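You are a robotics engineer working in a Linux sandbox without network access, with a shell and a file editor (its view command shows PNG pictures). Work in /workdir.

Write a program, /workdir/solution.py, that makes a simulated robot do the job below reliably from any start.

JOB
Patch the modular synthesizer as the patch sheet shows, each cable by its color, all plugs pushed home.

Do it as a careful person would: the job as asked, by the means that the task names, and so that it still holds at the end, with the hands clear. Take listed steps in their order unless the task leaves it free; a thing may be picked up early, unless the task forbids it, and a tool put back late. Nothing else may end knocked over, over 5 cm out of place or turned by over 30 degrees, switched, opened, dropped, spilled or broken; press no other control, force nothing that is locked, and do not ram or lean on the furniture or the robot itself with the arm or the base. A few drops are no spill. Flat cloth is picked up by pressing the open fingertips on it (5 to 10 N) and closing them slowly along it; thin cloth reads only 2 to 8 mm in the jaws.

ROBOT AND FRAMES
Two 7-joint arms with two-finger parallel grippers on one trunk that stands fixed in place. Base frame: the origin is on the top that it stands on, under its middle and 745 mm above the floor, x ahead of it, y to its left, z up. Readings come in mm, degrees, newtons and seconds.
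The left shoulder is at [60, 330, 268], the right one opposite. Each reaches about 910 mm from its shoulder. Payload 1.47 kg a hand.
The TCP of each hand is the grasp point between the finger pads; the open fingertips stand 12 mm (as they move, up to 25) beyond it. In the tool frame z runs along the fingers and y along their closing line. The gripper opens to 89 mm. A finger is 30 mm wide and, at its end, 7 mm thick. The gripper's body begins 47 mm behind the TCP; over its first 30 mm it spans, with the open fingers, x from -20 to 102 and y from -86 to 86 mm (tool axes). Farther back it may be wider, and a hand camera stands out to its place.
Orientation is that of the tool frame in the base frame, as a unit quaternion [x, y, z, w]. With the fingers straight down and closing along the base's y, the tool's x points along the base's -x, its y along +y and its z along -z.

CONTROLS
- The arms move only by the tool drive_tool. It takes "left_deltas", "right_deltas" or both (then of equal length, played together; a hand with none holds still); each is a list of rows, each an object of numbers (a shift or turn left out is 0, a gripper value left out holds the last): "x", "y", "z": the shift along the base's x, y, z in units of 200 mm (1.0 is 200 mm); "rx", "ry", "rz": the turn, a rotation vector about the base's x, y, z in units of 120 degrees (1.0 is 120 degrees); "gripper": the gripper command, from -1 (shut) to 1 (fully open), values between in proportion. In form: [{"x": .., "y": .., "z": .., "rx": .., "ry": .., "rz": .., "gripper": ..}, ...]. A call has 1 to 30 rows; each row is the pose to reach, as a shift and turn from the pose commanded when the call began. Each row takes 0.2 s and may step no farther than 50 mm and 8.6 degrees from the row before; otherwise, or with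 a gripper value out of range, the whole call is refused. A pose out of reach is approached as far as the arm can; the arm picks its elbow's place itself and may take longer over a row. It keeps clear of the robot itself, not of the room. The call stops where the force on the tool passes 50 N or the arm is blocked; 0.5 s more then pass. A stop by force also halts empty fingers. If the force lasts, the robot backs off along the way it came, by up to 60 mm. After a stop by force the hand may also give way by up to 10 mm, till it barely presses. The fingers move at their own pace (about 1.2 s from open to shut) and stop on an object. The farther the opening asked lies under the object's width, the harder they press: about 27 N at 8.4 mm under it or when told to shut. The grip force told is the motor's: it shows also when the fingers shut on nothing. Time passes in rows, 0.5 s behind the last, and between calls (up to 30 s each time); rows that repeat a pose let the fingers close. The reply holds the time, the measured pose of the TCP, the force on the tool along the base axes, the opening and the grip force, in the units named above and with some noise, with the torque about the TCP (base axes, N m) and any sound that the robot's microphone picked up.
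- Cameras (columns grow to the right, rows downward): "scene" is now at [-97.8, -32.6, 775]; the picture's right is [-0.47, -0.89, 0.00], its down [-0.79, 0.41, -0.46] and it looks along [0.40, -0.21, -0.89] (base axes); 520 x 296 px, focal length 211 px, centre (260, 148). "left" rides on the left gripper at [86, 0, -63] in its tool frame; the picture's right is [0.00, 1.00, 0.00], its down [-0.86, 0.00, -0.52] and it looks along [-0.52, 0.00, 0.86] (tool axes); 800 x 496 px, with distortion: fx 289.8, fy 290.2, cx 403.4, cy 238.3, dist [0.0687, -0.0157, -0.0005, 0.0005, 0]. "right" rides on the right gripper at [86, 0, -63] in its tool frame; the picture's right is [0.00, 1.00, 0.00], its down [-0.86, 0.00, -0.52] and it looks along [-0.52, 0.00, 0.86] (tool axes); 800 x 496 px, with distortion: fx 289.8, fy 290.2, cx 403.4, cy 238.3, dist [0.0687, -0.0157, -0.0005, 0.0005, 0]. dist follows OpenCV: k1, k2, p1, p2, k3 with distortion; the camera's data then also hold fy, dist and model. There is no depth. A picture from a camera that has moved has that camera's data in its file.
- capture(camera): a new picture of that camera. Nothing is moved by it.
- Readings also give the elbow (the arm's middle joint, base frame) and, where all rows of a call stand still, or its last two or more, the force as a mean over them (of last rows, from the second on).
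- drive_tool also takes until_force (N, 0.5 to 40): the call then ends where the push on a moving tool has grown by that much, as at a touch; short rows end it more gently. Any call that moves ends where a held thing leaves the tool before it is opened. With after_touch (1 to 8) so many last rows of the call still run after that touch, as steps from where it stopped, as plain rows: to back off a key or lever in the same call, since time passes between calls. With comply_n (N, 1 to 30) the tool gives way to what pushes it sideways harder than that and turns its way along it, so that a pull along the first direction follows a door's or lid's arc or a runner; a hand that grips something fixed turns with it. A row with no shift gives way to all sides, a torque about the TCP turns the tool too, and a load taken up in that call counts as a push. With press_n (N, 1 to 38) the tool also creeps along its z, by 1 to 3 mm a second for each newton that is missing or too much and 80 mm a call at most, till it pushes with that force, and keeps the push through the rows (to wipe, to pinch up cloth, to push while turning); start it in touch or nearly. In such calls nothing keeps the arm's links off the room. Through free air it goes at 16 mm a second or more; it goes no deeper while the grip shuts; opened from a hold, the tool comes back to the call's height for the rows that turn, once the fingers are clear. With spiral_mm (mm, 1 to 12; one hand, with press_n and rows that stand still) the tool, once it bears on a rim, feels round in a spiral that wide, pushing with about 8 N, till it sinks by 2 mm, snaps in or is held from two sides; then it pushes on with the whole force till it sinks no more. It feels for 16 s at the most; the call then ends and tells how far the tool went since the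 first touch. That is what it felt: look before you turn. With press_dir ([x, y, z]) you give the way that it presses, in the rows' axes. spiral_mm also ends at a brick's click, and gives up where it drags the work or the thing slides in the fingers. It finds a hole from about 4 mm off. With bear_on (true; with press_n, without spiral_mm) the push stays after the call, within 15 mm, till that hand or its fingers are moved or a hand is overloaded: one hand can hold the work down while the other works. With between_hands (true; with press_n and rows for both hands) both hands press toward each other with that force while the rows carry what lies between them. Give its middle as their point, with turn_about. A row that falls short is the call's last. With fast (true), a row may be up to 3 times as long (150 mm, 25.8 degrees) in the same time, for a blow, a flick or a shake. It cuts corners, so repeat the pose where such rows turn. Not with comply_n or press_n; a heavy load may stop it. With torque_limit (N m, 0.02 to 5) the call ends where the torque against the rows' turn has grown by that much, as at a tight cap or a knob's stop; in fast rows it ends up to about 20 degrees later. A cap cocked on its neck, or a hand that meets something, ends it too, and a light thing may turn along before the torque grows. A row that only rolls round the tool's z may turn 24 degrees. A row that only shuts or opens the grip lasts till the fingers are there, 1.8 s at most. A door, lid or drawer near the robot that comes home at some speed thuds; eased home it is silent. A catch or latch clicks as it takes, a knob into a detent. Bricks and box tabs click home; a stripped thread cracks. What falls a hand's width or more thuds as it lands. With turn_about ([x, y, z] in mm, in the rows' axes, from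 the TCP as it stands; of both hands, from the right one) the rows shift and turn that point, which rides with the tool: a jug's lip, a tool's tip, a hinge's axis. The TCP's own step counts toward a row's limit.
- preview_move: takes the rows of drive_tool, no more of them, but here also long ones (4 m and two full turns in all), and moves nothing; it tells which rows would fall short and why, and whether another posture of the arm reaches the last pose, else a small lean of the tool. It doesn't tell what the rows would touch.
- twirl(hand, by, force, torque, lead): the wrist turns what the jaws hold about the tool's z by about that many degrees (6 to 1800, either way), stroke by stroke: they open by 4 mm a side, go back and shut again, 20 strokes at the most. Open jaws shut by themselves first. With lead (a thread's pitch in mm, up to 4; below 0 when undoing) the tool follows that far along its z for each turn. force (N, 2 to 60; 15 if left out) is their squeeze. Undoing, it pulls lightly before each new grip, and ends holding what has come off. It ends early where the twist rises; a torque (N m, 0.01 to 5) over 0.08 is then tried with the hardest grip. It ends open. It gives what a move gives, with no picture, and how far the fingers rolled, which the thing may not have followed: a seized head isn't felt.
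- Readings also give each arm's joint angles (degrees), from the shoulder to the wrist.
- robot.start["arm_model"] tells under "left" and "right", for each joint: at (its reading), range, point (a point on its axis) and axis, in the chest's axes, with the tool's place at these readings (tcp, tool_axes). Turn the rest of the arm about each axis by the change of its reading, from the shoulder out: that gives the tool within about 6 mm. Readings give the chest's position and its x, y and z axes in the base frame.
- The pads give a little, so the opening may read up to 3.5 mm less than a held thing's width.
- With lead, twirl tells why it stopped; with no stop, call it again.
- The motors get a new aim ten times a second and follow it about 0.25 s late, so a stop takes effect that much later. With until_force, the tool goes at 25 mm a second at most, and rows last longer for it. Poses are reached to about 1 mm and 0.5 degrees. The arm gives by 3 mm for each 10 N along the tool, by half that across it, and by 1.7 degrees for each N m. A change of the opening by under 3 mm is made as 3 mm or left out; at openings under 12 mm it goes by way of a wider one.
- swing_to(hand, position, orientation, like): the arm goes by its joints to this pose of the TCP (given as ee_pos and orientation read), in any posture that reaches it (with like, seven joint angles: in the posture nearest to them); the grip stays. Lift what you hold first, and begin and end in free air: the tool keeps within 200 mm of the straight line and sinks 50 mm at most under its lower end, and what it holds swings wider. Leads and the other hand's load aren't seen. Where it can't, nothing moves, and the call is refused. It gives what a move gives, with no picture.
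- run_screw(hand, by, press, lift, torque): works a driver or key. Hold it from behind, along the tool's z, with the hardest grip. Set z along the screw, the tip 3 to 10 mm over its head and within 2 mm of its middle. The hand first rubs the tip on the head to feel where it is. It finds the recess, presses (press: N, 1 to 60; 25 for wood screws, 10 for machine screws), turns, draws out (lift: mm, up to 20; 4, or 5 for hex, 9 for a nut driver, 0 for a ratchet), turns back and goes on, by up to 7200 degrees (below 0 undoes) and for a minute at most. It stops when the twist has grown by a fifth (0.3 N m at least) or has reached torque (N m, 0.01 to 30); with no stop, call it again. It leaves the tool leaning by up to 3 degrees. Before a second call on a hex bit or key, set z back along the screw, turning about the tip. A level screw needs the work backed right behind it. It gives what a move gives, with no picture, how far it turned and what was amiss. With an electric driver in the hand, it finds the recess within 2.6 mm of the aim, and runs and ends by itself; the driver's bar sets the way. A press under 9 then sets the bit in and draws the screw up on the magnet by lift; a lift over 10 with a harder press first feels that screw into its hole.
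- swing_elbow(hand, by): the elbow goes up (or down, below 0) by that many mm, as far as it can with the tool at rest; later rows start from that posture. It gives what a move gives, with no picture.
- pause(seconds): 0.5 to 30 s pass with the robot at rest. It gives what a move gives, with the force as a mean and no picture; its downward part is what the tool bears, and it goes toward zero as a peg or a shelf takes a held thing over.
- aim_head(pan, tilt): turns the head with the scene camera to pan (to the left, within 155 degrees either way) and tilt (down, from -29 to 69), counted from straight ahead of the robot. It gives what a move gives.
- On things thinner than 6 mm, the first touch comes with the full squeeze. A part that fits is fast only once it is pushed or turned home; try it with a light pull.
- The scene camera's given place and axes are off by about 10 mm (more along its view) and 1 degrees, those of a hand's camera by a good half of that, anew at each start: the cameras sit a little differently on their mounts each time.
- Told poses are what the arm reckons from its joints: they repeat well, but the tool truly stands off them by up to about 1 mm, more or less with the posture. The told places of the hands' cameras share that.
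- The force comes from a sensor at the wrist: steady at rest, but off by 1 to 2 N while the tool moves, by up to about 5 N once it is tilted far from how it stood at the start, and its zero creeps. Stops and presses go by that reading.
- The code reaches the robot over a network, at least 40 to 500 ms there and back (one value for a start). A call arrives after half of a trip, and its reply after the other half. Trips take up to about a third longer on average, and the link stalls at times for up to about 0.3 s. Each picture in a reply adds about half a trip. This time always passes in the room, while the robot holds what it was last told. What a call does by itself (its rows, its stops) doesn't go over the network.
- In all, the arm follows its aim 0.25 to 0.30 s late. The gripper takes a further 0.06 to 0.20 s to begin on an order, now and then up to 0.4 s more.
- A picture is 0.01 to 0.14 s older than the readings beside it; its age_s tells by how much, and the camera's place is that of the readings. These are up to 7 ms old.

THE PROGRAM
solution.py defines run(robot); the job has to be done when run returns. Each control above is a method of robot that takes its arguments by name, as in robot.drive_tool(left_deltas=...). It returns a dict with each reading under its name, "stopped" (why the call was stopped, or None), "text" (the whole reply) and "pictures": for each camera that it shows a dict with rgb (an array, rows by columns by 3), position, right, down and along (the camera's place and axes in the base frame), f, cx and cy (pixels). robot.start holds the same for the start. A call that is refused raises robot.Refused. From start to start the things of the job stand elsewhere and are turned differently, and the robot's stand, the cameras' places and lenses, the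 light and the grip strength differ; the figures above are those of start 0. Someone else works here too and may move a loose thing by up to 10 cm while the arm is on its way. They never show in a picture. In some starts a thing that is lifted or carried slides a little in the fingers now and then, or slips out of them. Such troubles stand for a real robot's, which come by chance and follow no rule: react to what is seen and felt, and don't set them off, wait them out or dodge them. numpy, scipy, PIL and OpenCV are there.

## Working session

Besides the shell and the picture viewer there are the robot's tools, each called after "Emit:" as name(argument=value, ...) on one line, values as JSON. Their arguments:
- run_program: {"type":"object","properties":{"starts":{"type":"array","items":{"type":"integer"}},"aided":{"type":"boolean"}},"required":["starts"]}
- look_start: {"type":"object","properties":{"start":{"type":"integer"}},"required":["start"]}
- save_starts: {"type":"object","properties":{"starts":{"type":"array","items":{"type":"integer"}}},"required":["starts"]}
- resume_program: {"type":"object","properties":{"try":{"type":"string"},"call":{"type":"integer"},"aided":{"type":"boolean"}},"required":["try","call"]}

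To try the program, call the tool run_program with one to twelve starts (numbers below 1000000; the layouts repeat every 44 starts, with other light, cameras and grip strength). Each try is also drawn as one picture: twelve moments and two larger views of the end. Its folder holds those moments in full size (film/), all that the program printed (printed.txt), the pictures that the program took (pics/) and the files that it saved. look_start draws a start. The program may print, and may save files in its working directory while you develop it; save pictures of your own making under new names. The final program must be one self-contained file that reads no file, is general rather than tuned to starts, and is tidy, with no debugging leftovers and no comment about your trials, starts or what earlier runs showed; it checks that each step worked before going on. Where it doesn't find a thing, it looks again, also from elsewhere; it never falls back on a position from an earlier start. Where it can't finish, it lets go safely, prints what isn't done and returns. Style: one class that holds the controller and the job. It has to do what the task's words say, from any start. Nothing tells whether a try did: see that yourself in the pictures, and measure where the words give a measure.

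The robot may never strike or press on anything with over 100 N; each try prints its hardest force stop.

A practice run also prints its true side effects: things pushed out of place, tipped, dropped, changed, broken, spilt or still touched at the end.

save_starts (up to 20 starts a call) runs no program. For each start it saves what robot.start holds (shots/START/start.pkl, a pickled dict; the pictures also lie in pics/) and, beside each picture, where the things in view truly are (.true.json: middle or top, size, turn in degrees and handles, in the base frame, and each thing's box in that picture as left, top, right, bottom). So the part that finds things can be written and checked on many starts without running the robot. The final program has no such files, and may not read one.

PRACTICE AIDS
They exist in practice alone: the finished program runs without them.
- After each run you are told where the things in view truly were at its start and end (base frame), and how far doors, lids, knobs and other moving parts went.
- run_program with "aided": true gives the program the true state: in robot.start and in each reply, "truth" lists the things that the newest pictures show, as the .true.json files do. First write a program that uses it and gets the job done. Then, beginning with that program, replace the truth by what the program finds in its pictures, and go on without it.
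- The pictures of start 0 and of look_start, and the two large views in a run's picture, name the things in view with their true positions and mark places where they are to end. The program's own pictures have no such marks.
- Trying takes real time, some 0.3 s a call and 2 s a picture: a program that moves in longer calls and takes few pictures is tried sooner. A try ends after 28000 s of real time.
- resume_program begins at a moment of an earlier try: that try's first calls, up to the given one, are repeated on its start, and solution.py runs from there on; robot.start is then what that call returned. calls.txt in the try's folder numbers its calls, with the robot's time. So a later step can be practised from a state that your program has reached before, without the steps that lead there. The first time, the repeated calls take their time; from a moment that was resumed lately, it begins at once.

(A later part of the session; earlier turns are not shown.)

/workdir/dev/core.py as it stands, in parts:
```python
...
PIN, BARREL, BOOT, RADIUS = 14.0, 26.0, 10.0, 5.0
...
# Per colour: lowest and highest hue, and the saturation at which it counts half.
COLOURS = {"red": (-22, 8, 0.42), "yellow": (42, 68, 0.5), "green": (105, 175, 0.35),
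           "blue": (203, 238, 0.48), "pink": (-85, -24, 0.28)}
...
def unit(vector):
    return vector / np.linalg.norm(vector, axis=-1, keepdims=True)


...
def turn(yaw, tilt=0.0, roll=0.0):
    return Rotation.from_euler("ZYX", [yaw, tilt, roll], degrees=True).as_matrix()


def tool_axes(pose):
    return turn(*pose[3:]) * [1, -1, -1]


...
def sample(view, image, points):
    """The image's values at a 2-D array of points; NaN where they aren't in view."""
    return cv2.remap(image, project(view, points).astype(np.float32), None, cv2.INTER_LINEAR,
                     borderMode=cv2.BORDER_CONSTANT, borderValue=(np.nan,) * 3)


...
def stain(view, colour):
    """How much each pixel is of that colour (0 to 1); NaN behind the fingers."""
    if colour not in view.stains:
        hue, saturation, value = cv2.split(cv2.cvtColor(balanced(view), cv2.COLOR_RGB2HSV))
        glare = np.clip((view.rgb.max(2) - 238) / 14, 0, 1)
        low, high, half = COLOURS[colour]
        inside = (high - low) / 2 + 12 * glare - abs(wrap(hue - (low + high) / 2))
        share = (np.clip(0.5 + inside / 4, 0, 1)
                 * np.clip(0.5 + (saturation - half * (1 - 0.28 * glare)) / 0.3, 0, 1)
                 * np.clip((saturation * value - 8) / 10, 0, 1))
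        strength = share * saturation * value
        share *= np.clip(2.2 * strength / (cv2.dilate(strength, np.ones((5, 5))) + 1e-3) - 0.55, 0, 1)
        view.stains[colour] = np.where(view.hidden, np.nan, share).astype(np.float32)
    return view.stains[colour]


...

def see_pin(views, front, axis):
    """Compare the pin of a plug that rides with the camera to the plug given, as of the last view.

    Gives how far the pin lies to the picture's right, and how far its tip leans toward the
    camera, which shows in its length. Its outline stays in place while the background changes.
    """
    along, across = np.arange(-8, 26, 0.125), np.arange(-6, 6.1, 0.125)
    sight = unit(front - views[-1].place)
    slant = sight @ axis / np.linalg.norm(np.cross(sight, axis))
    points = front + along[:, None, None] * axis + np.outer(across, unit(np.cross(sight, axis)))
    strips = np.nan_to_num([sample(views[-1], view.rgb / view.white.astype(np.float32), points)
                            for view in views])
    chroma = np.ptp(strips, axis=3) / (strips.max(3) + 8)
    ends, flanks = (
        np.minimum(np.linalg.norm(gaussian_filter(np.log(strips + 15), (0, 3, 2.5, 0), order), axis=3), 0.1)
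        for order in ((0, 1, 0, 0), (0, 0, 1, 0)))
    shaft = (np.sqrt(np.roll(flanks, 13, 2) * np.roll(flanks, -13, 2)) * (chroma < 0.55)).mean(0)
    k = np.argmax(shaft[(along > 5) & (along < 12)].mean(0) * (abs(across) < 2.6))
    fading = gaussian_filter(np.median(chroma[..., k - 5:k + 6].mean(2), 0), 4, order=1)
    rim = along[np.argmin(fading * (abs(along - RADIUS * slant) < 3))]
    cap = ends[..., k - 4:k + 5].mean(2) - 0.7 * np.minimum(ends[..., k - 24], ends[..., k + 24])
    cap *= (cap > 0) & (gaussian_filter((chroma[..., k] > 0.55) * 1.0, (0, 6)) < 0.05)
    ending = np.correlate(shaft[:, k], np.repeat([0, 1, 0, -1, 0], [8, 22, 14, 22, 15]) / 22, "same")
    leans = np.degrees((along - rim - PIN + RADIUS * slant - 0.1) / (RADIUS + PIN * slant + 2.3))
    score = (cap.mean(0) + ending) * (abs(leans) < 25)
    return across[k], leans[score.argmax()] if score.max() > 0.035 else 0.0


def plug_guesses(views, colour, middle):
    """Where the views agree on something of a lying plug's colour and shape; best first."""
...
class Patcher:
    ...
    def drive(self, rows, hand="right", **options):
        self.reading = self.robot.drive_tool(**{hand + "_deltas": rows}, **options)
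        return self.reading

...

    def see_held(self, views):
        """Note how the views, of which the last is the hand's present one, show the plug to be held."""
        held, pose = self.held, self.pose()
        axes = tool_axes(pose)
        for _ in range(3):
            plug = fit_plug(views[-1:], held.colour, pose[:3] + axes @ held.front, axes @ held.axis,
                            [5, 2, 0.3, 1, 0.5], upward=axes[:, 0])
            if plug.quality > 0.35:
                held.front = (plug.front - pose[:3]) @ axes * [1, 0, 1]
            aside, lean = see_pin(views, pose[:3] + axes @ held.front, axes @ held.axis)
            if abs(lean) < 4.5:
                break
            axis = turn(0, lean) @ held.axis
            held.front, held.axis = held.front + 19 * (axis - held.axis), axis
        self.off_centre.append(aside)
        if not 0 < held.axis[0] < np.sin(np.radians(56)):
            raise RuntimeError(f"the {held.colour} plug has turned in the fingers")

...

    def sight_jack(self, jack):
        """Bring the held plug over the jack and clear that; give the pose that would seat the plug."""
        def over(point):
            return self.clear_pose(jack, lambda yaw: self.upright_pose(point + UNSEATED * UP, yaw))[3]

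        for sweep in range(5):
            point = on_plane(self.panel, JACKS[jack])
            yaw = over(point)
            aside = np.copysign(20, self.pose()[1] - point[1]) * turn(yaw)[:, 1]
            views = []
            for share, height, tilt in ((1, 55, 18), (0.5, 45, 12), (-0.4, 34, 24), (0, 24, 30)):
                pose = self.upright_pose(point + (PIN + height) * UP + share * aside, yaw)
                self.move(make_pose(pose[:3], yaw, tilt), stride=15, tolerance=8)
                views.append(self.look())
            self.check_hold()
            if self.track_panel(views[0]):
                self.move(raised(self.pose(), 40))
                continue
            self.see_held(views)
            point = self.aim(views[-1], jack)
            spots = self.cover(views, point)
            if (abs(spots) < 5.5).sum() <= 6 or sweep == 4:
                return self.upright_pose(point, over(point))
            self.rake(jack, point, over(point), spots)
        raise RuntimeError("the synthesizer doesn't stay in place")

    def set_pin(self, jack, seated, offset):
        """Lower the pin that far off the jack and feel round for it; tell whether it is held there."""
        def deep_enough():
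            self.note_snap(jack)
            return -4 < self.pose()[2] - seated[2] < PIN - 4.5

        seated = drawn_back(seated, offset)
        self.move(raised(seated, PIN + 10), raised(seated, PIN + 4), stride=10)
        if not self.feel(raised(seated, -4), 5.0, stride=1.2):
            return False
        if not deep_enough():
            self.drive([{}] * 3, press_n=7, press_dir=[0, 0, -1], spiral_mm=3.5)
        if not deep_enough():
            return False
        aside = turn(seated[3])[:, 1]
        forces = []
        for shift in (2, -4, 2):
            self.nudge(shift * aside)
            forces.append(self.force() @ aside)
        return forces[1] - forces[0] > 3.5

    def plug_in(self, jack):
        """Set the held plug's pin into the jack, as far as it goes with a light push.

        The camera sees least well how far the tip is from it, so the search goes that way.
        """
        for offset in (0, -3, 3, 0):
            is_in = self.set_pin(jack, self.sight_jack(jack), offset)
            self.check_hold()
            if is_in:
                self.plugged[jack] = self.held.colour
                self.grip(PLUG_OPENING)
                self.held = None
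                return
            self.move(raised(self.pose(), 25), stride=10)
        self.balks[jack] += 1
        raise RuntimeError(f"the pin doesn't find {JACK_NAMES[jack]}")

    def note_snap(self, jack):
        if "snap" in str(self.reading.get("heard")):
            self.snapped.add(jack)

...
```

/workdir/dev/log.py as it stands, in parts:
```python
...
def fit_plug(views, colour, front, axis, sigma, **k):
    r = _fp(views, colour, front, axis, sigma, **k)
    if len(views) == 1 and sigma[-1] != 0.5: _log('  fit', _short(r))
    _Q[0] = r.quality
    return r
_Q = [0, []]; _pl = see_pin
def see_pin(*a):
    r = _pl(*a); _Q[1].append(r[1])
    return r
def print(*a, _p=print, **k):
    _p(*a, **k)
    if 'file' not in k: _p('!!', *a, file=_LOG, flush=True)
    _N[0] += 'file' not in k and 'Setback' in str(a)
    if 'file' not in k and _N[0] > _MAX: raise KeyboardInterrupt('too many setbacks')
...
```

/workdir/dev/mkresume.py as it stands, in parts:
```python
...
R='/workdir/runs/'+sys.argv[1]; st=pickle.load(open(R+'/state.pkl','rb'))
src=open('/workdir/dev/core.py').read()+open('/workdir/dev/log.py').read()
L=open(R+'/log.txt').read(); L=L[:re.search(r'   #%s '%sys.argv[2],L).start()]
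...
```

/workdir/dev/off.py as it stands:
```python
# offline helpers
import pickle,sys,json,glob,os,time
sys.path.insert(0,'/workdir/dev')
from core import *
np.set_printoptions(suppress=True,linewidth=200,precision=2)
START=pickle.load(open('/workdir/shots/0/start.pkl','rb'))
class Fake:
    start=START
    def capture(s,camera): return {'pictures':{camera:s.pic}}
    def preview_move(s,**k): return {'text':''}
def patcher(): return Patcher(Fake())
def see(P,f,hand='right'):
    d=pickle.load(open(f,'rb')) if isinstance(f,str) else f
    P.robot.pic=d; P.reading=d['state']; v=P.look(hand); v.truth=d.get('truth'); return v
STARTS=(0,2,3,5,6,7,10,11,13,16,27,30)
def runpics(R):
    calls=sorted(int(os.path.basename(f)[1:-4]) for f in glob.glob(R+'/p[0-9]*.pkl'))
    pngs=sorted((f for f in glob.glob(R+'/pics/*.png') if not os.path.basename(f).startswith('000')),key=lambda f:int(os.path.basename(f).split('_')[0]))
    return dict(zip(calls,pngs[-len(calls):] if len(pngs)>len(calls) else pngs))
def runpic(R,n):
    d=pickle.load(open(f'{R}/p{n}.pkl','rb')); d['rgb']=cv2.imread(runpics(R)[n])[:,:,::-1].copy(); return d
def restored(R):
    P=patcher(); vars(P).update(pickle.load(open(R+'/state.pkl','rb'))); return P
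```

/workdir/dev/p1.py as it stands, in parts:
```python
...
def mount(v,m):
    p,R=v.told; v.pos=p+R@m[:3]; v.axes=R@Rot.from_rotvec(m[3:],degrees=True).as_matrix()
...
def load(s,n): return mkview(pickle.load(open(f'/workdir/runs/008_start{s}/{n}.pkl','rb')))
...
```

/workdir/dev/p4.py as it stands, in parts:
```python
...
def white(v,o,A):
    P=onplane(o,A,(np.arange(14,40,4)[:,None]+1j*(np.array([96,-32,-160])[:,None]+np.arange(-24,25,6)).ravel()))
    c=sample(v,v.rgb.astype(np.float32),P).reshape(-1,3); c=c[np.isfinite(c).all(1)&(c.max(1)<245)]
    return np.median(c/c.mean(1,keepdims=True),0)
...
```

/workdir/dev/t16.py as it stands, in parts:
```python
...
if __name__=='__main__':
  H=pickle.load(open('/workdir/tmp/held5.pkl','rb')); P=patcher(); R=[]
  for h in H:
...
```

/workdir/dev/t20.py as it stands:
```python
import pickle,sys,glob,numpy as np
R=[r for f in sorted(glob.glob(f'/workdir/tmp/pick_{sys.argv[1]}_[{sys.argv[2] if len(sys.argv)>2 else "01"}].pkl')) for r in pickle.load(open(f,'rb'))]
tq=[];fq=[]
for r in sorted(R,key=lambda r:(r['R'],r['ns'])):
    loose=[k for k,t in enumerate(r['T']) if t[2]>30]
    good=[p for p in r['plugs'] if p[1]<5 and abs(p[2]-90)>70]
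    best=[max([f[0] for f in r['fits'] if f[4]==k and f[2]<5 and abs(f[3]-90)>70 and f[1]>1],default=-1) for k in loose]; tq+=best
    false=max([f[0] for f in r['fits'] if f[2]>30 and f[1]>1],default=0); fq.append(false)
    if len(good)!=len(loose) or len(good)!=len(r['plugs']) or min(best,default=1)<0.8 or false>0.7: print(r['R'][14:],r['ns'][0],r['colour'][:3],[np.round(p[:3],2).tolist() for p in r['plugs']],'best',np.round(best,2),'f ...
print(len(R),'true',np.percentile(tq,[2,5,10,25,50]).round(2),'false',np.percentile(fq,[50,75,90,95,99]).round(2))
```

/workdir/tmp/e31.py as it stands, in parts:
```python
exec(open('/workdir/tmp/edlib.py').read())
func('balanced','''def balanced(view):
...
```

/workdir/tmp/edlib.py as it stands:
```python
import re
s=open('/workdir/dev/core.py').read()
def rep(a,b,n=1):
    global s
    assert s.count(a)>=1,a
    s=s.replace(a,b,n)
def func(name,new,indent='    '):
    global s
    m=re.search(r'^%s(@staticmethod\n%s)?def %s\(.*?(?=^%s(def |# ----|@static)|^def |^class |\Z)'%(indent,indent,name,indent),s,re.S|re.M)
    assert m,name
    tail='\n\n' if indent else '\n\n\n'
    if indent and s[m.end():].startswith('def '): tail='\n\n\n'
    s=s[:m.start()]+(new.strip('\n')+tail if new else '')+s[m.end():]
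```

View /workdir/tmp/m.png

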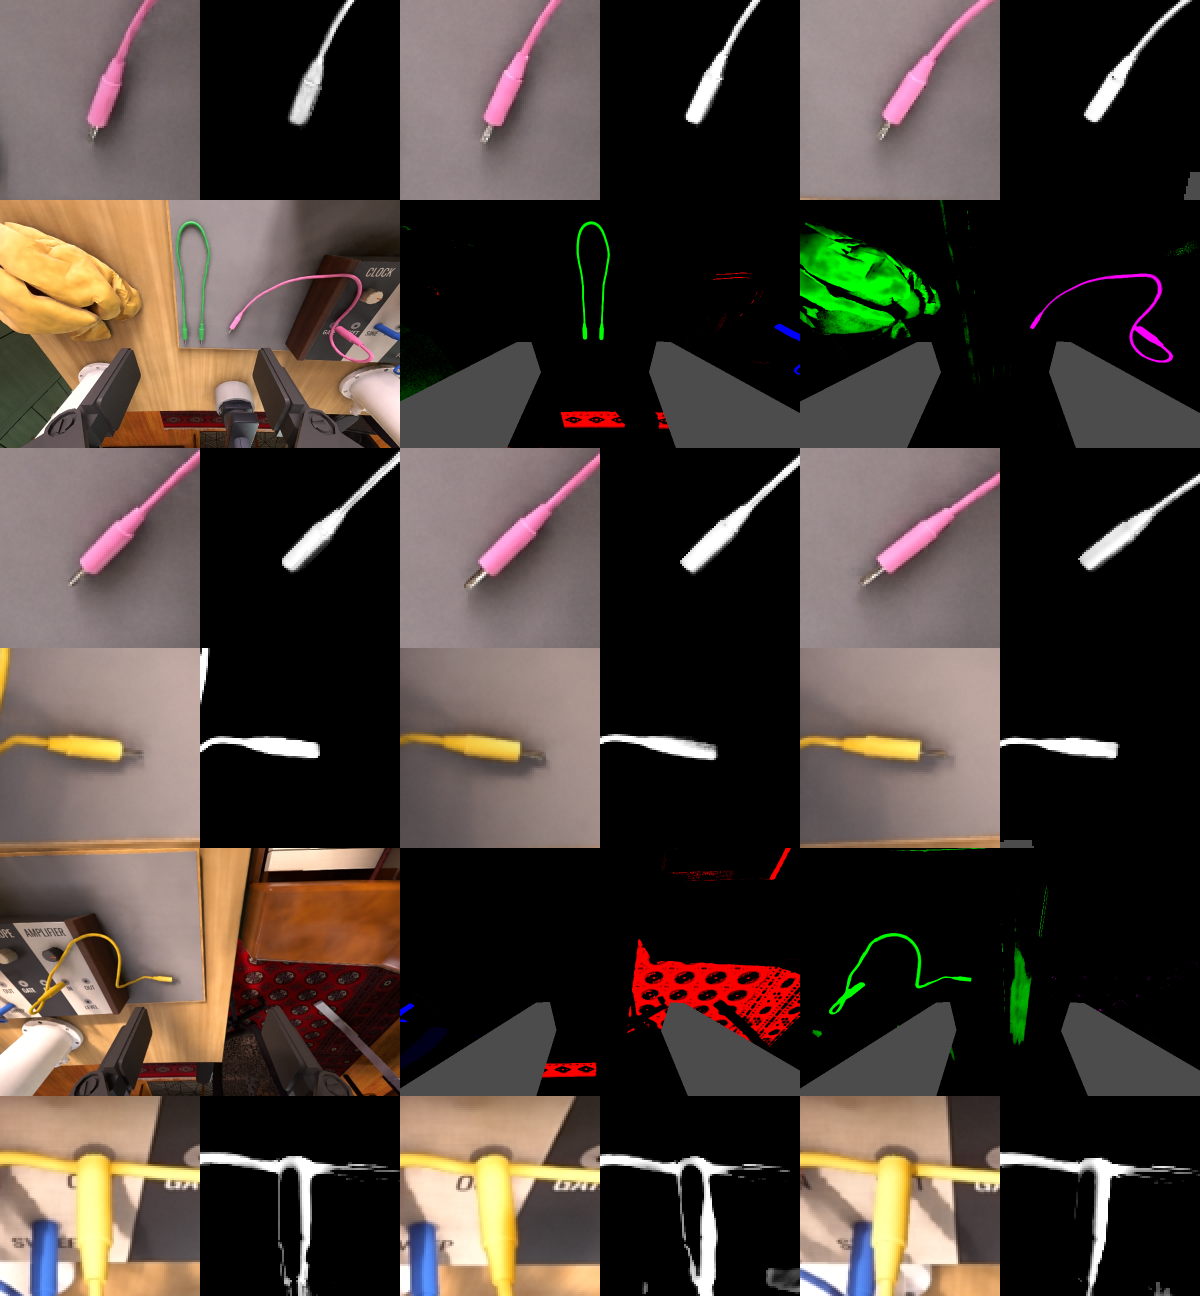

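```bash
cd /workdir && cat > tmp/e32.py <<'EOF'
exec(open('/workdir/tmp/edlib.py').read())
rep('"yellow": (42, 68, 0.5)','"yellow": (42, 78, 0.5)')
rep("+ 12 * glare -","+ 9 * glare -")
func('see_pin','''def see_pin(views, front, axis):
    """Compare the pin of a plug that rides with the camera to the plug given, as of the last view.

    Its outline stays in place while the background changes. Gives how far it lies ahead and to
    the picture's right, and how far its tip leans toward the camera, which shows in its length;
    that is None if the tip isn't made out.
    """
    def edges(order):
        slopes = gaussian_filter(np.log(strips + 15), (0, 3, 2.5, 0), order)
        return np.minimum(np.linalg.norm(slopes, axis=3), 0.1)

    along, across = np.arange(-12, 30, 0.125), np.arange(-6, 6.1, 0.125)
    sight = unit(front - views[-1].place)
    slant = sight @ axis / np.linalg.norm(np.cross(sight, axis))
    points = front + along[:, None, None] * axis + np.outer(across, unit(np.cross(sight, axis)))
    strips = np.nan_to_num([sample(views[-1], view.rgb / view.white, points) for view in views])
    chroma = np.ptp(strips, axis=3) / (strips.max(3) + 8)
    ends, flanks = edges((0, 1, 0, 0)), edges((0, 0, 1, 0))
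    shaft = (np.sqrt(np.roll(flanks, 13, 2) * np.roll(flanks, -13, 2)) * (chroma < 0.55)).mean(0)
    k = np.argmax(shaft[(along > 5) & (along < 12)].mean(0) * (abs(across) < 2.6))
    fading = gaussian_filter(np.median(chroma[..., k - 5:k + 6].mean(2), 0), 4, order=1)
    ahead = along[np.argmin(fading * (abs(along - RADIUS * slant) < 9))] - RADIUS * slant
    cap = ends[..., k - 4:k + 5].mean(2) - 0.7 * np.minimum(ends[..., k - 24], ends[..., k + 24])
    cap *= (cap > 0) & (gaussian_filter((chroma[..., k] > 0.55) * 1.0, (0, 6)) < 0.05)
    ending = np.correlate(shaft[:, k], np.repeat([0, 1, 0, -1, 0], [8, 22, 14, 22, 15]) / 22, "same")
    leans = np.degrees((along - ahead - PIN - 0.1) / (RADIUS + PIN * slant + 2.3))
    score = (cap.mean(0) + ending) * (abs(leans) < 25)
    return ahead, across[k], leans[score.argmax()] if score.max() > 0.04 else None
''','')
func('see_held','''    def see_held(self, views, after_miss):
        """Note how the views, of which the last is the hand's present one, show the plug to be held."""
        held, pose = self.held, self.pose()
        axes = tool_axes(pose)
        for _ in range(3):
            ahead, aside, lean = see_pin(views, pose[:3] + axes @ held.front, axes @ held.axis)
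            held.front = held.front + ahead * held.axis
            if abs(ahead) < 2 and abs(lean or 0) < 4.5:
                break
            if abs(ahead) < 2:
                axis = turn(0, lean) @ held.axis
                held.front, held.axis = held.front + 19 * (axis - held.axis), axis
        if after_miss and lean is None or not 0 < held.axis[0] < np.sin(np.radians(56)):
            raise RuntimeError(f"the {held.colour} plug may have turned in the fingers")
        self.off_centre.append(aside)
''')
rep("    def sight_jack(self, jack):","    def sight_jack(self, jack, after_miss):")
rep("            self.see_held(views)\n","            self.see_held(views, after_miss)\n")
rep('''        for offset in (0, -3, 3, 0):
            is_in = self.set_pin(jack, self.sight_jack(jack), offset)''','''        for misses, offset in enumerate((0, -3, 3, 0)):
            is_in = self.set_pin(jack, self.sight_jack(jack, misses > 0), offset)''')
rep('''        def deep_enough():
            self.note_snap(jack)
            return -4 < self.pose()[2] - seated[2] < PIN - 4.5
''','''        def depth():
            self.note_snap(jack)
            return seated[2] + PIN - self.pose()[2]
''')
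rep('''        if not deep_enough():
            self.drive([{}] * 3, press_n=7, press_dir=[0, 0, -1], spiral_mm=3.5)
        if not deep_enough():
            return False
''','''        if -2.5 < depth() < 4.5:
            self.drive([{}] * 3, press_n=7, press_dir=[0, 0, -1], spiral_mm=3.5)
        if not 4.5 <= depth() < PIN + 4:
            return False
''')
rep("forces[0] > 3.5","forces[0] > 4.3")
open('/workdir/dev/core.py','w').write(s)
EOF
python3 tmp/e32.py; cd dev; cat > t21.py <<'EOF'
from off import *
import itertools, core
H=pickle.load(open('/workdir/tmp/held5.pkl','rb')); P=patcher(); R=[]
for shift in (0,-5,5):
  R=[]
  for h in H:
    P.mount['right']=h['mount']; P.white['right']=h['white']; vs=[see(P,d) for d in h['ds']]
    pose=P.pose(); A=tool_axes(pose); a0=unit(h['held'][1])
    P.held=SimpleNamespace(colour=h['colour'],front=h['held'][0]+shift*a0,axis=a0); unseen=''
    try: P.see_held(vs,True)
    except RuntimeError as e: unseen='UNSEEN'
    f=pose[:3]+A@P.held.front; a=A@P.held.axis; e=f-11*a-np.array(h['T'][0]); lean=np.degrees(np.arcsin(P.held.axis[0])-np.arcsin(a0[0]))
    if h['lean']<10: R.append((e@a,lean))
    if unseen or abs(lean)>0 or abs(e@a+0.7)>1.5 or h['lean']>4: print(h['R'],h['n'],h['colour'][:3],'true',h['lean'],f'lean {lean:.0f} along {e@a:.1f}',unseen)
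  print(shift,np.mean(R,0),np.std(R,0))
EOF
python3 -W ignore t21.py
```

```text
018_start1 565 gre true 5 lean 5 along -0.7 
018_start6 107 blu true 20 lean -20 along -0.7 
018_start6 119 blu true 21 lean -28 along 0.9 
018_start6 260 blu true 1 lean 5 along -0.2 
018_start6 726 gre true 3 lean 5 along -0.9 
018_start6 806 pin true 1 lean 0 along -0.3 UNSEEN
020_start11 349 yel true 36 lean 0 along 3.7 UNSEEN
020_start11 363 yel true 37 lean 0 along 3.9 UNSEEN
020_start11 377 yel true 43 lean -24 along -1.5 
020_start13 297 yel true 6 lean 5 along 0.2 
020_start13 350 yel true 1 lean 0 along 0.9 
020_start13 477 pin true 1 lean 0 along -0.3 UNSEEN
0 [-0.73  0.21] [0.52 0.99]
018_start1 565 gre true 5 lean 5 along -0.6 
018_start6 107 blu true 20 lean -25 along 0.7 
018_start6 119 blu true 21 lean -25 along 0.2 
018_start6 260 blu true 1 lean 6 along -0.2 
018_start6 726 gre true 3 lean 5 along -0.9 
018_start6 806 pin true 1 lean 0 along -0.2 UNSEEN
018_start7 506 gre true 1 lean 0 along -0.7 UNSEEN
020_start11 349 yel true 36 lean 0 along 3.6 UNSEEN
020_start11 363 yel true 37 lean 0 along -2.8 UNSEEN
020_start11 377 yel true 43 lean -25 along -1.5 
020_start13 297 yel true 6 lean 5 along 0.1 
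020_start13 350 yel true 1 lean 0 along 0.9 
020_start13 477 pin true 1 lean 0 along -0.5 UNSEEN
-5 [-0.72  0.22] [0.51 1.06]
018_start1 565 gre true 5 lean 5 along -0.6 
018_start6 107 blu true 20 lean -25 along 0.6 
018_start6 119 blu true 21 lean -25 along 0.1 
018_start6 260 blu true 1 lean 0 along 9.6 UNSEEN
018_start6 726 gre true 3 lean 5 along -0.9 
018_start6 806 pin true 1 lean 0 along -0.2 UNSEEN
018_start7 506 gre true 1 lean 0 along -0.8 UNSEEN
020_start11 349 yel true 36 lean 0 along 3.6 UNSEEN
020_start11 363 yel true 37 lean 0 along 3.8 UNSEEN
020_start11 377 yel true 43 lean 23 along 7.3 UNSEEN
020_start13 297 yel true 6 lean 5 along 0.1 
020_start13 350 yel true 1 lean 0 along 0.9 
020_start13 477 pin true 1 lean 0 along -0.5 UNSEEN
5 [-0.61  0.16] [1.16 0.89]
```

```bash
cd /workdir && grep -n "after_miss\|glare" dev/core.py | head -20 && python3 - <<'EOF'
s=open('/workdir/dev/log.py').read()
s=s.replace("r = _pl(*a); _Q[1].append(r[1])","r = _pl(*a); _Q[1].append(99 if r[2] is None else r[2]); _Q[0] = r[0]")
s=s.replace("    _Q[0] = r.quality\n","")
open('/workdir/dev/log.py','w').write(s)
EOF
cd dev; export OMP_NUM_THREADS=1; time (python3 -W ignore t19.py core 0 & python3 -W ignore t19.py core 1; wait); python3 t20.py core
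```

```text
203:        glare = np.clip((view.rgb.max(2) - 238) / 14, 0, 1)
205:        inside = (high - low) / 2 + 9 * glare - abs(wrap(hue - (low + high) / 2))
207:                 * np.clip(0.5 + (saturation - half * (1 - 0.28 * glare)) / 0.3, 0, 1)
966:    def see_held(self, views, after_miss):
978:        if after_miss and lean is None or not 0 < held.axis[0] < np.sin(np.radians(56)):
1091:    def sight_jack(self, jack, after_miss):
1109:            self.see_held(views, after_miss)
016_start0 384 gre [[0.97, 2.57, 0.18]] best [0.97] false 0.74
016_start3 242 red [[0.78, 1.11, 10.41]] best [0.78] false 0.49
017_start14 493 gre [[0.98, 2.4, 0.17]] best [0.98] false 0.74
017_start8 529 gre [[0.98, 2.98, 11.98]] best [0.99] false 0.73
017_start9 439 gre [[0.77, 1.8, 0.15]] best [0.79] false 0.43
017_start9 452 gre [[0.76, 1.97, 0.38]] best [0.79] false 0.42
017_start9 465 gre [[0.76, 2.01, 0.48]] best [0.79] false 0.43
017_start9 504 gre [[0.79, 2.37, 0.21]] best [0.79] false 0.78
017_start9 519 gre [[0.79, 2.51, 0.21]] best [0.8] false 0.78
018_start1 483 gre [] best [-1] false 0.43
018_start1 489 gre [] best [-1] false 0.40
018_start1 495 gre [] best [-1] false 0.35
018_start6 235 blu [[0.79, 1.79, 0.9]] best [0.8] false 0.61
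018_start6 623 gre [[0.97, 2.66, 0.16]] best [0.97] false 0.72
018_start6 658 gre [] best [-1] false 0.67
018_start6 664 gre [] best [-1] false 0.74
018_start6 670 gre [[0.75, 4.86, 177.98]] best [0.75] false 0.66
018_start7 480 gre [[0.99, 1.09, 0.08]] best [0.99] false 0.74
020_start10 617 gre [[0.94, 1.73, 0.35]] best [0.95] false 0.74
020_start11 764 gre [[0.97, 2.05, 179.7]] best [0.98] false 0.79
020_start15 516 pin [[0.78, 2.03, 0.52]] best [0.78] false 0.46
020_start15 683 gre [[0.98, 1.25, 0.22]] best [0.99] false 0.76
193 true [0.76 0.81 0.9  0.94 0.96] false [0.42 0.49 0.61 0.72 0.78]
real	8m30.463s
user	15m45.155s
sys	0m3.215s
```

```bash
cd /workdir && cp dev/core.py dev/core_v8.py && cat dev/core.py dev/log.py > solution.py && python3 -m pyflakes dev/core.py 2>/dev/null; python3 -c "import ast;ast.parse(open('solution.py').read())"
```

```text
(no output)
```

Emit:
run_program(starts=[16,17,18,19,20,21], aided=true)

```text
start 16: the program ran to its end; ended at 1300 s after 649 calls; force stops 0; side effects: none; picture: runs/021_start16/film.png
truly, at the start (base frame, mm): red synth cable middle [297.0, -5.0, 11.0]; red synth plug middle [187.0, 9.0, 14.0], turned -88.0 degrees; red synth plug middle [188.0, -25.0, 14.0], turned -88.0 degrees; yellow synth cable middle [314.0, -597.0, 11.0]; yellow synth plug middle [204.0, -583.0, 14.0], turned -88.0 degrees; yellow synth plug middle [205.0, -617.0, 14.0], turned -88.0 degrees; green synth cable middle [295.0, 63.0, 11.0]; green synth plug middle [186.0, 77.0, 14.0], turned -88.0 degrees; green synth plug middle [187.0, 43.0, 14.0], turned -88.0 degrees; blue synth cable middle [315.0, -665.0, 11.0]; blue synth plug middle [206.0, -651.0, 14.0], turned -88.0 degrees; blue synth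 plug middle [207.0, -685.0, 14.0], turned -88.0 degrees; pink synth cable middle [299.0, -73.0, 11.0]; pink synth plug middle [189.0, -59.0, 14.0], turned -88.0 degrees; pink synth plug middle [190.0, -93.0, 14.0], turned -88.0 degrees; yellow band t-shirt middle [312.0, 258.0, 35.0], its own corners (two of the hem, then the upper outer ends) [[354.0, 285.0, 1.0], [314.0, 248.0, 1.0], [199.0, 285.0, 1.0], [282.0, 294.0, 1.0]], the middle of its top edge [280.0, 279.0, 59.0], 16% lying open
truly, at the end (base frame, mm): red synth cable middle [270.0, -333.0, 84.0]; red synth plug middle [253.0, -352.0, 65.0], turned -81.0 degrees; red synth plug middle [252.0, -320.0, 65.0], turned 88.0 degrees; yellow synth cable middle [257.0, -431.0, 77.0]; yellow synth plug middle [254.0, -384.0, 65.0], turned -78.0 degrees; yellow synth plug middle [257.0, -480.0, 65.0], turned 88.0 degrees; green synth cable middle [295.0, 63.0, 11.0]; green synth plug middle [185.0, 77.0, 14.0], turned -89.0 degrees; green synth plug middle [186.0, 43.0, 14.0], turned -87.0 degrees; blue synth cable middle [252.0, -317.0, 79.0]; blue synth plug middle [250.0, -224.0, 65.0], turned 88.0 degrees; blue synth plug middle [210.0, -369.0, 65.0], turned 94.0 degrees; pink synth cable middle [255.0, -71.0, 57.0]; pink synth plug middle [248.0, -159.0, 71.0], turned 72.0 degrees; pink synth plug middle [378.0, -40.0, 15.0], turned -152.0 degrees; yellow band t-shirt middle [312.0, 258.0, 35.0], its own corners (two of the hem, then the upper outer ends) [[354.0, 285.0, 1.0], [314.0, 248.0, 1.0], [199.0, 285.0, 1.0], [282.0, 294.0, 1.0]], the middle of its top edge [280.0, 279.0, 59.0], 16% lying open
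truly, parts that move: piano eighth octave c key slides from 0 (shut) to 10 (open) mm: -0 at the start, -0 to -0 on the way, -0 at the end; piano seventh octave b key slides from 0 (shut) to 10 (open) mm: -0 at the start, -0 to -0 on the way, -0 at the end; piano sixth octave b key slides from 0 (shut) to 10 (open) mm: -0 at the start, -0 to -0 on the way, -0 at the end; piano sixth octave a key slides from 0 (shut) to 10 (open) mm: -0 at the start, -0 to -0 on the way, -0 at the end; piano sixth octave g key slides from 0 (shut) to 10 (open) mm: -0 at the start, -0 to -0 on the way, -0 at the end; piano sixth octave g sharp key slides from 0 (shut) to 10 (open) mm: -0 at the start, -0 to -0 on the way, -0 at the end; piano sixth octave f key slides from 0 (shut) to 10 (open) mm: -0 at the start, -0 to -0 on the way, -0 at the end
Setback: the right hand didn't get there (stopped in row 11 (right hand): the force on the tool changed by as much as was asked; the commanded pose now lies on the row's line, as far along as the tool got).
Setback: the right hand didn't get there (stopped in row 11 (right hand): the force on the tool changed by as much as was asked; the commanded pose now lies on the row's line, as far along as the tool got).
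Setback: the right hand didn't get there (stopped in row 11 (right hand): the force on the tool changed by as much as was asked; the commanded pose now lies on the row's line, as far along as the tool got).
Setback: the right hand didn't get there (stopped in row 11 (right hand): the force on the tool changed by as much as was asked; the commanded pose now lies on the row's line, as far along as the tool got).
Setback: the right hand didn't get there (stopped in row 11 (right hand): the held thing left the tool; the commanded pose is now the measured one).
Setback: the right hand didn't get there (stopped in row 12 (right hand): the held thing left the tool; the commanded pose is now the measured one).

start 17: the program ran to its end; ended at 1692 s after 945 calls; force stops 0; side effects: none; picture: runs/021_start17/film.png
truly, at the start (base frame, mm): red synth cable middle [308.0, 29.0, 11.0]; yellow synth cable middle [322.0, -563.0, 11.0]; yellow synth plug middle [212.0, -548.0, 14.0], turned -89.0 degrees; yellow synth plug middle [213.0, -582.0, 14.0], turned -89.0 degrees; green synth cable middle [306.0, 97.0, 11.0]; green synth plug middle [197.0, 78.0, 14.0], turned -89.0 degrees; blue synth cable middle [323.0, -631.0, 11.0]; blue synth plug middle [214.0, -616.0, 14.0], turned -89.0 degrees; blue synth plug middle [214.0, -650.0, 14.0], turned -89.0 degrees; pink synth cable middle [309.0, -39.0, 11.0]; patch sheet middle [575.0, -200.0, 133.0], turned -90.0 degrees; synth kit board middle [294.0, -268.0, 5.0], turned -89.0 degrees; modular synthesizer middle [270.0, -302.0, 38.0], turned -89.0 degrees
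truly, at the end (base frame, mm): red synth cable middle [277.0, -319.0, 80.0]; red synth plug middle [262.0, -287.0, 65.0], turned 27.0 degrees; red synth plug middle [262.0, -319.0, 65.0], turned -138.0 degrees; yellow synth cable middle [279.0, -407.0, 74.0]; yellow synth plug middle [263.0, -351.0, 65.0], turned -59.0 degrees; yellow synth plug middle [265.0, -446.0, 65.0], turned 107.0 degrees; green synth cable middle [216.0, -416.0, 83.0]; green synth plug middle [265.0, -415.0, 65.0], turned -63.0 degrees; green synth plug middle [221.0, -463.0, 65.0], turned 76.0 degrees; blue synth cable middle [215.0, -262.0, 87.0]; blue synth plug middle [219.0, -336.0, 65.0], turned -80.0 degrees; blue synth plug middle [259.0, -191.0, 65.0], turned 105.0 degrees; pink synth cable middle [251.0, -245.0, 87.0]; pink synth plug middle [258.0, -127.0, 65.0], turned 105.0 degrees; pink synth plug middle [264.0, -383.0, 65.0], turned -103.0 degrees; synth kit board middle [294.0, -269.0, 5.0], turned -89.0 degrees
truly, parts that move: piano eighth octave c key slides from 0 (shut) to 10 (open) mm: -0 at the start, -0 to -0 on the way, -0 at the end; piano seventh octave b key slides from 0 (shut) to 10 (open) mm: -0 at the start, -0 to -0 on the way, -0 at the end; piano seventh octave a key slides from 0 (shut) to 10 (open) mm: -0 at the start, -0 to -0 on the way, -0 at the end; piano seventh octave g key slides from 0 (shut) to 10 (open) mm: -0 at the start, -0 to -0 on the way, -0 at the end; piano seventh octave a sharp key slides from 0 (shut) to 10 (open) mm: -0 at the start, -0 to -0 on the way, -0 at the end; piano seventh octave g sharp key slides from 0 (shut) to 10 (open) mm: -0 at the start, -0 to -0 on the way, -0 at the end; piano seventh octave f key slides from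 0 (shut) to 10 (open) mm: -0 at the start, -0 to -0 on the way, -0 at the end; piano seventh octave e key slides from 0 (shut) to 10 (open) mm: -0 at the start, -0 to -0 on the way, -0 at the end
Setback: there is no plug in FILTER IN.
Setback: the plug in CLOCK GATE isn't home.
All cables are patched and pushed home.

start 18: the program ran to its end; ended at 1161 s after 620 calls; force stops 0; side effects: none; picture: runs/021_start18/film.png
truly, at the start (base frame, mm): red synth cable middle [304.0, 43.0, 11.0]; yellow synth cable middle [311.0, -550.0, 11.0]; yellow synth plug middle [202.0, -534.0, 14.0], turned -89.0 degrees; yellow synth plug middle [202.0, -568.0, 14.0], turned -89.0 degrees; green synth cable middle [303.0, 111.0, 11.0]; blue synth cable middle [311.0, -617.0, 11.0]; blue synth plug middle [202.0, -602.0, 14.0], turned -89.0 degrees; blue synth plug middle [203.0, -636.0, 14.0], turned -89.0 degrees; pink synth cable middle [305.0, -26.0, 11.0]; patch sheet middle [585.0, -212.0, 133.0], turned -90.0 degrees; synth kit board middle [287.0, -255.0, 5.0], turned -89.0 degrees; modular synthesizer middle [263.0, -288.0, 38.0], turned -89.0 degrees
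truly, at the end (base frame, mm): red synth cable middle [282.0, -300.0, 83.0]; red synth plug middle [254.0, -271.0, 65.0], turned 90.0 degrees; red synth plug middle [255.0, -304.0, 65.0], turned 107.0 degrees; yellow synth cable middle [260.0, -366.0, 77.0]; yellow synth plug middle [255.0, -335.0, 65.0], turned -81.0 degrees; green synth cable middle [249.0, -410.0, 78.0]; green synth plug middle [256.0, -399.0, 65.0], turned -68.0 degrees; green synth plug middle [212.0, -448.0, 65.0], turned 52.0 degrees; blue synth cable middle [244.0, -225.0, 82.0]; blue synth plug middle [211.0, -320.0, 65.0], turned -99.0 degrees; blue synth plug middle [253.0, -175.0, 65.0], turned 75.0 degrees; pink synth cable middle [237.0, -237.0, 95.0]; pink synth plug middle [253.0, -112.0, 65.0], turned 82.0 degrees; pink synth plug middle [256.0, -367.0, 65.0], turned -119.0 degrees; synth kit board middle [287.0, -254.0, 5.0], turned -89.0 degrees; modular synthesizer middle [263.0, -287.0, 38.0], turned -89.0 degrees
truly, parts that move: piano eighth octave c key slides from 0 (shut) to 10 (open) mm: -0 at the start, -0 to -0 on the way, -0 at the end; piano seventh octave b key slides from 0 (shut) to 10 (open) mm: -0 at the start, -0 to -0 on the way, -0 at the end; piano seventh octave a key slides from 0 (shut) to 10 (open) mm: -0 at the start, -0 to -0 on the way, -0 at the end; piano seventh octave g key slides from 0 (shut) to 10 (open) mm: -0 at the start, -0 to -0 on the way, -0 at the end; piano seventh octave g sharp key slides from 0 (shut) to 10 (open) mm: -0 at the start, -0 to -0 on the way, -0 at the end; piano seventh octave f key slides from 0 (shut) to 10 (open) mm: -0 at the start, -0 to -0 on the way, -0 at the end; piano seventh octave f sharp key slides from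 0 (shut) to 10 (open) mm: -0 at the start, -0 to -0 on the way, -0 at the end; piano seventh octave e key slides from 0 (shut) to 10 (open) mm: -0 at the start, -0 to -0 on the way, -0 at the end
All cables are patched and pushed home.

start 19: the program ran to its end; ended at 1062 s after 610 calls; force stops 0; side effects: none; picture: runs/021_start19/film.png
truly, at the start (base frame, mm): red synth cable middle [289.0, 7.0, 11.0]; red synth plug middle [179.0, 19.0, 14.0], turned -88.0 degrees; red synth plug middle [180.0, -15.0, 14.0], turned -88.0 degrees; yellow synth cable middle [313.0, -585.0, 11.0]; yellow synth plug middle [203.0, -572.0, 14.0], turned -88.0 degrees; yellow synth plug middle [204.0, -606.0, 14.0], turned -88.0 degrees; green synth cable middle [286.0, 75.0, 11.0]; green synth plug middle [176.0, 87.0, 14.0], turned -88.0 degrees; green synth plug middle [178.0, 53.0, 14.0], turned -88.0 degrees; blue synth cable middle [315.0, -653.0, 11.0]; blue synth plug middle [206.0, -640.0, 14.0], turned -88.0 degrees; blue synth plug middle [207.0, -674.0, 14.0], turned -88.0 degrees; pink synth cable middle [291.0, -61.0, 11.0]; pink synth plug middle [182.0, -49.0, 14.0], turned -88.0 degrees; pink synth plug middle [183.0, -83.0, 14.0], turned -88.0 degrees; yellow band t-shirt middle [312.0, 258.0, 35.0], its own corners (two of the hem, then the upper outer ends) [[354.0, 284.0, 1.0], [314.0, 247.0, 1.0], [199.0, 285.0, 1.0], [282.0, 294.0, 1.0]], the middle of its top edge [280.0, 279.0, 59.0], 16% lying open
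truly, at the end (base frame, mm): red synth cable middle [278.0, -321.0, 79.0]; red synth plug middle [248.0, -309.0, 65.0], turned 90.0 degrees; red synth plug middle [249.0, -341.0, 65.0], turned 114.0 degrees; yellow synth cable middle [258.0, -406.0, 75.0]; yellow synth plug middle [251.0, -373.0, 65.0], turned -66.0 degrees; green synth cable middle [246.0, -448.0, 78.0]; green synth plug middle [253.0, -437.0, 65.0], turned -62.0 degrees; blue synth cable middle [240.0, -299.0, 80.0]; blue synth plug middle [244.0, -213.0, 65.0], turned 85.0 degrees; blue synth plug middle [206.0, -359.0, 65.0], turned 101.0 degrees; pink synth cable middle [229.0, -273.0, 98.0]; pink synth plug middle [242.0, -149.0, 65.0], turned 86.0 degrees; pink synth plug middle [252.0, -405.0, 65.0], turned -101.0 degrees; synth kit board middle [280.0, -291.0, 5.0], turned -88.0 degrees; modular synthesizer middle [257.0, -325.0, 38.0], turned -88.0 degrees; yellow band t-shirt middle [312.0, 258.0, 35.0], its own corners (two of the hem, then the upper outer ends) [[354.0, 284.0, 1.0], [314.0, 247.0, 1.0], [199.0, 285.0, 1.0], [282.0, 294.0, 1.0]], the middle of its top edge [280.0, 279.0, 59.0], 16% lying open
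truly, parts that move: piano eighth octave c key slides from 0 (shut) to 10 (open) mm: -0 at the start, -0 to -0 on the way, -0 at the end; piano seventh octave b key slides from 0 (shut) to 10 (open) mm: -0 at the start, -0 to -0 on the way, -0 at the end; piano seventh octave a key slides from 0 (shut) to 10 (open) mm: -0 at the start, -0 to -0 on the way, -0 at the end; piano seventh octave g key slides from 0 (shut) to 10 (open) mm: -0 at the start, -0 to -0 on the way, -0 at the end; piano seventh octave f key slides from 0 (shut) to 10 (open) mm: -0 at the start, -0 to -0 on the way, -0 at the end; piano seventh octave f sharp key slides from 0 (shut) to 10 (open) mm: -0 at the start, -0 to -0 on the way, -0 at the end; piano seventh octave e key slides from 0 (shut) to 10 (open) mm: -0 at the start, -0 to -0 on the way, -0 at the end; piano seventh octave d key slides from 0 (shut) to 10 (open) mm: -0 at the start, -0 to -0 on the way, -0 at the end
All cables are patched and pushed home.

start 20: the program ran to its end; ended at 1177 s after 671 calls; force stops 0; side effects: none; picture: runs/021_start20/film.png
truly, at the start (base frame, mm): red synth cable middle [305.0, 27.0, 11.0]; red synth plug middle [197.0, 46.0, 14.0], turned -91.0 degrees; red synth plug middle [196.0, 12.0, 14.0], turned -91.0 degrees; yellow synth cable middle [297.0, -565.0, 11.0]; yellow synth plug middle [188.0, -546.0, 14.0], turned -91.0 degrees; yellow synth plug middle [187.0, -580.0, 14.0], turned -91.0 degrees; green synth cable middle [306.0, 95.0, 11.0]; green synth plug middle [198.0, 114.0, 14.0], turned -91.0 degrees; green synth plug middle [197.0, 80.0, 14.0], turned -91.0 degrees; blue synth cable middle [295.0, -633.0, 11.0]; blue synth plug middle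 [187.0, -614.0, 14.0], turned -91.0 degrees; blue synth plug middle [186.0, -648.0, 14.0], turned -91.0 degrees; pink synth cable middle [304.0, -41.0, 11.0]; pink synth plug middle [196.0, -22.0, 14.0], turned -91.0 degrees; pink synth plug middle [195.0, -56.0, 14.0], turned -91.0 degrees; patch sheet middle [580.0, -300.0, 133.0], turned -90.0 degrees
truly, at the end (base frame, mm): red synth cable middle [254.0, -267.0, 90.0]; red synth plug middle [247.0, -318.0, 65.0], turned -92.0 degrees; red synth plug middle [248.0, -286.0, 65.0], turned 104.0 degrees; yellow synth cable middle [263.0, -400.0, 75.0]; yellow synth plug middle [247.0, -350.0, 65.0], turned -61.0 degrees; yellow synth plug middle [245.0, -446.0, 65.0], turned 102.0 degrees; green synth cable middle [245.0, -436.0, 74.0]; green synth plug middle [246.0, -414.0, 65.0], turned -64.0 degrees; green synth plug middle [201.0, -462.0, 65.0], turned 68.0 degrees; blue synth cable middle [205.0, -260.0, 86.0]; blue synth plug middle [203.0, -334.0, 65.0], turned -96.0 degrees; blue synth plug middle [249.0, -190.0, 65.0], turned 98.0 degrees; pink synth cable middle [238.0, -242.0, 93.0]; pink synth plug middle [250.0, -126.0, 65.0], turned 110.0 degrees; pink synth plug middle [246.0, -382.0, 65.0], turned -103.0 degrees; synth kit board middle [281.0, -270.0, 5.0], turned -91.0 degrees
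truly, parts that move: piano eighth octave c key slides from 0 (shut) to 10 (open) mm: -0 at the start, -0 to -0 on the way, -0 at the end; piano seventh octave d key slides from 0 (shut) to 10 (open) mm: -0 at the start, -0 to -0 on the way, -0 at the end; piano seventh octave c key slides from 0 (shut) to 10 (open) mm: -0 at the start, -0 to -0 on the way, -0 at the end; piano sixth octave b key slides from 0 (shut) to 10 (open) mm: -0 at the start, -0 to -0 on the way, -0 at the end
Setback: the plug in OSCILLATOR RAMP isn't home.
All cables are patched and pushed home.

start 21: the program ran to its end; ended at 1102 s after 641 calls; force stops 0; side effects: none; picture: runs/021_start21/film.png
truly, at the start (base frame, mm): red synth cable middle [331.0, -27.0, 11.0]; yellow synth cable middle [299.0, -618.0, 11.0]; yellow synth plug middle [190.0, -595.0, 14.0], turned -93.0 degrees; yellow synth plug middle [189.0, -629.0, 14.0], turned -93.0 degrees; green synth cable middle [335.0, 41.0, 11.0]; blue synth cable middle [295.0, -686.0, 11.0]; blue synth plug middle [187.0, -663.0, 14.0], turned -93.0 degrees; blue synth plug middle [185.0, -697.0, 14.0], turned -93.0 degrees; pink synth cable middle [327.0, -95.0, 11.0]; patch sheet middle [575.0, -282.0, 133.0], turned -90.0 degrees; yellow band t-shirt middle [312.0, 258.0, 35.0], its own corners (two of the hem, then the upper outer ends) [[354.0, 285.0, 1.0], [314.0, 248.0, 1.0], [199.0, 285.0, 1.0], [282.0, 294.0, 1.0]], the middle of its top edge [280.0, 279.0, 59.0], 16% lying open
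truly, at the end (base frame, mm): red synth cable middle [291.0, -346.0, 79.0]; red synth plug middle [260.0, -337.0, 65.0], turned 93.0 degrees; red synth plug middle [259.0, -370.0, 65.0], turned 106.0 degrees; yellow synth cable middle [256.0, -449.0, 76.0]; yellow synth plug middle [257.0, -401.0, 65.0], turned -67.0 degrees; yellow synth plug middle [251.0, -497.0, 65.0], turned 99.0 degrees; green synth cable middle [250.0, -483.0, 76.0]; green synth plug middle [253.0, -465.0, 65.0], turned -66.0 degrees; green synth plug middle [207.0, -511.0, 65.0], turned 55.0 degrees; blue synth cable middle [255.0, -327.0, 80.0]; blue synth plug middle [265.0, -242.0, 65.0], turned 99.0 degrees; blue synth plug middle [214.0, -383.0, 65.0], turned 99.0 degrees; pink synth cable middle [252.0, -295.0, 99.0]; pink synth plug middle [269.0, -178.0, 65.0], turned 57.0 degrees; pink synth plug middle [255.0, -433.0, 65.0], turned -106.0 degrees; synth kit board middle [294.0, -322.0, 5.0], turned -93.0 degrees
truly, parts that move: piano eighth octave c key slides from 0 (shut) to 10 (open) mm: -0 at the start, -0 to -0 on the way, -0 at the end; piano sixth octave a key slides from 0 (shut) to 10 (open) mm: -0 at the start, -0 to -0 on the way, -0 at the end; piano sixth octave g key slides from 0 (shut) to 10 (open) mm: -0 at the start, -0 to -0 on the way, -0 at the end; piano sixth octave f key slides from 0 (shut) to 10 (open) mm: -0 at the start, -0 to -0 on the way, -0 at the end; piano sixth octave e key slides from 0 (shut) to 10 (open) mm: -0 at the start, -0 to -0 on the way, -0 at the end
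All cables are patched and pushed home.
```

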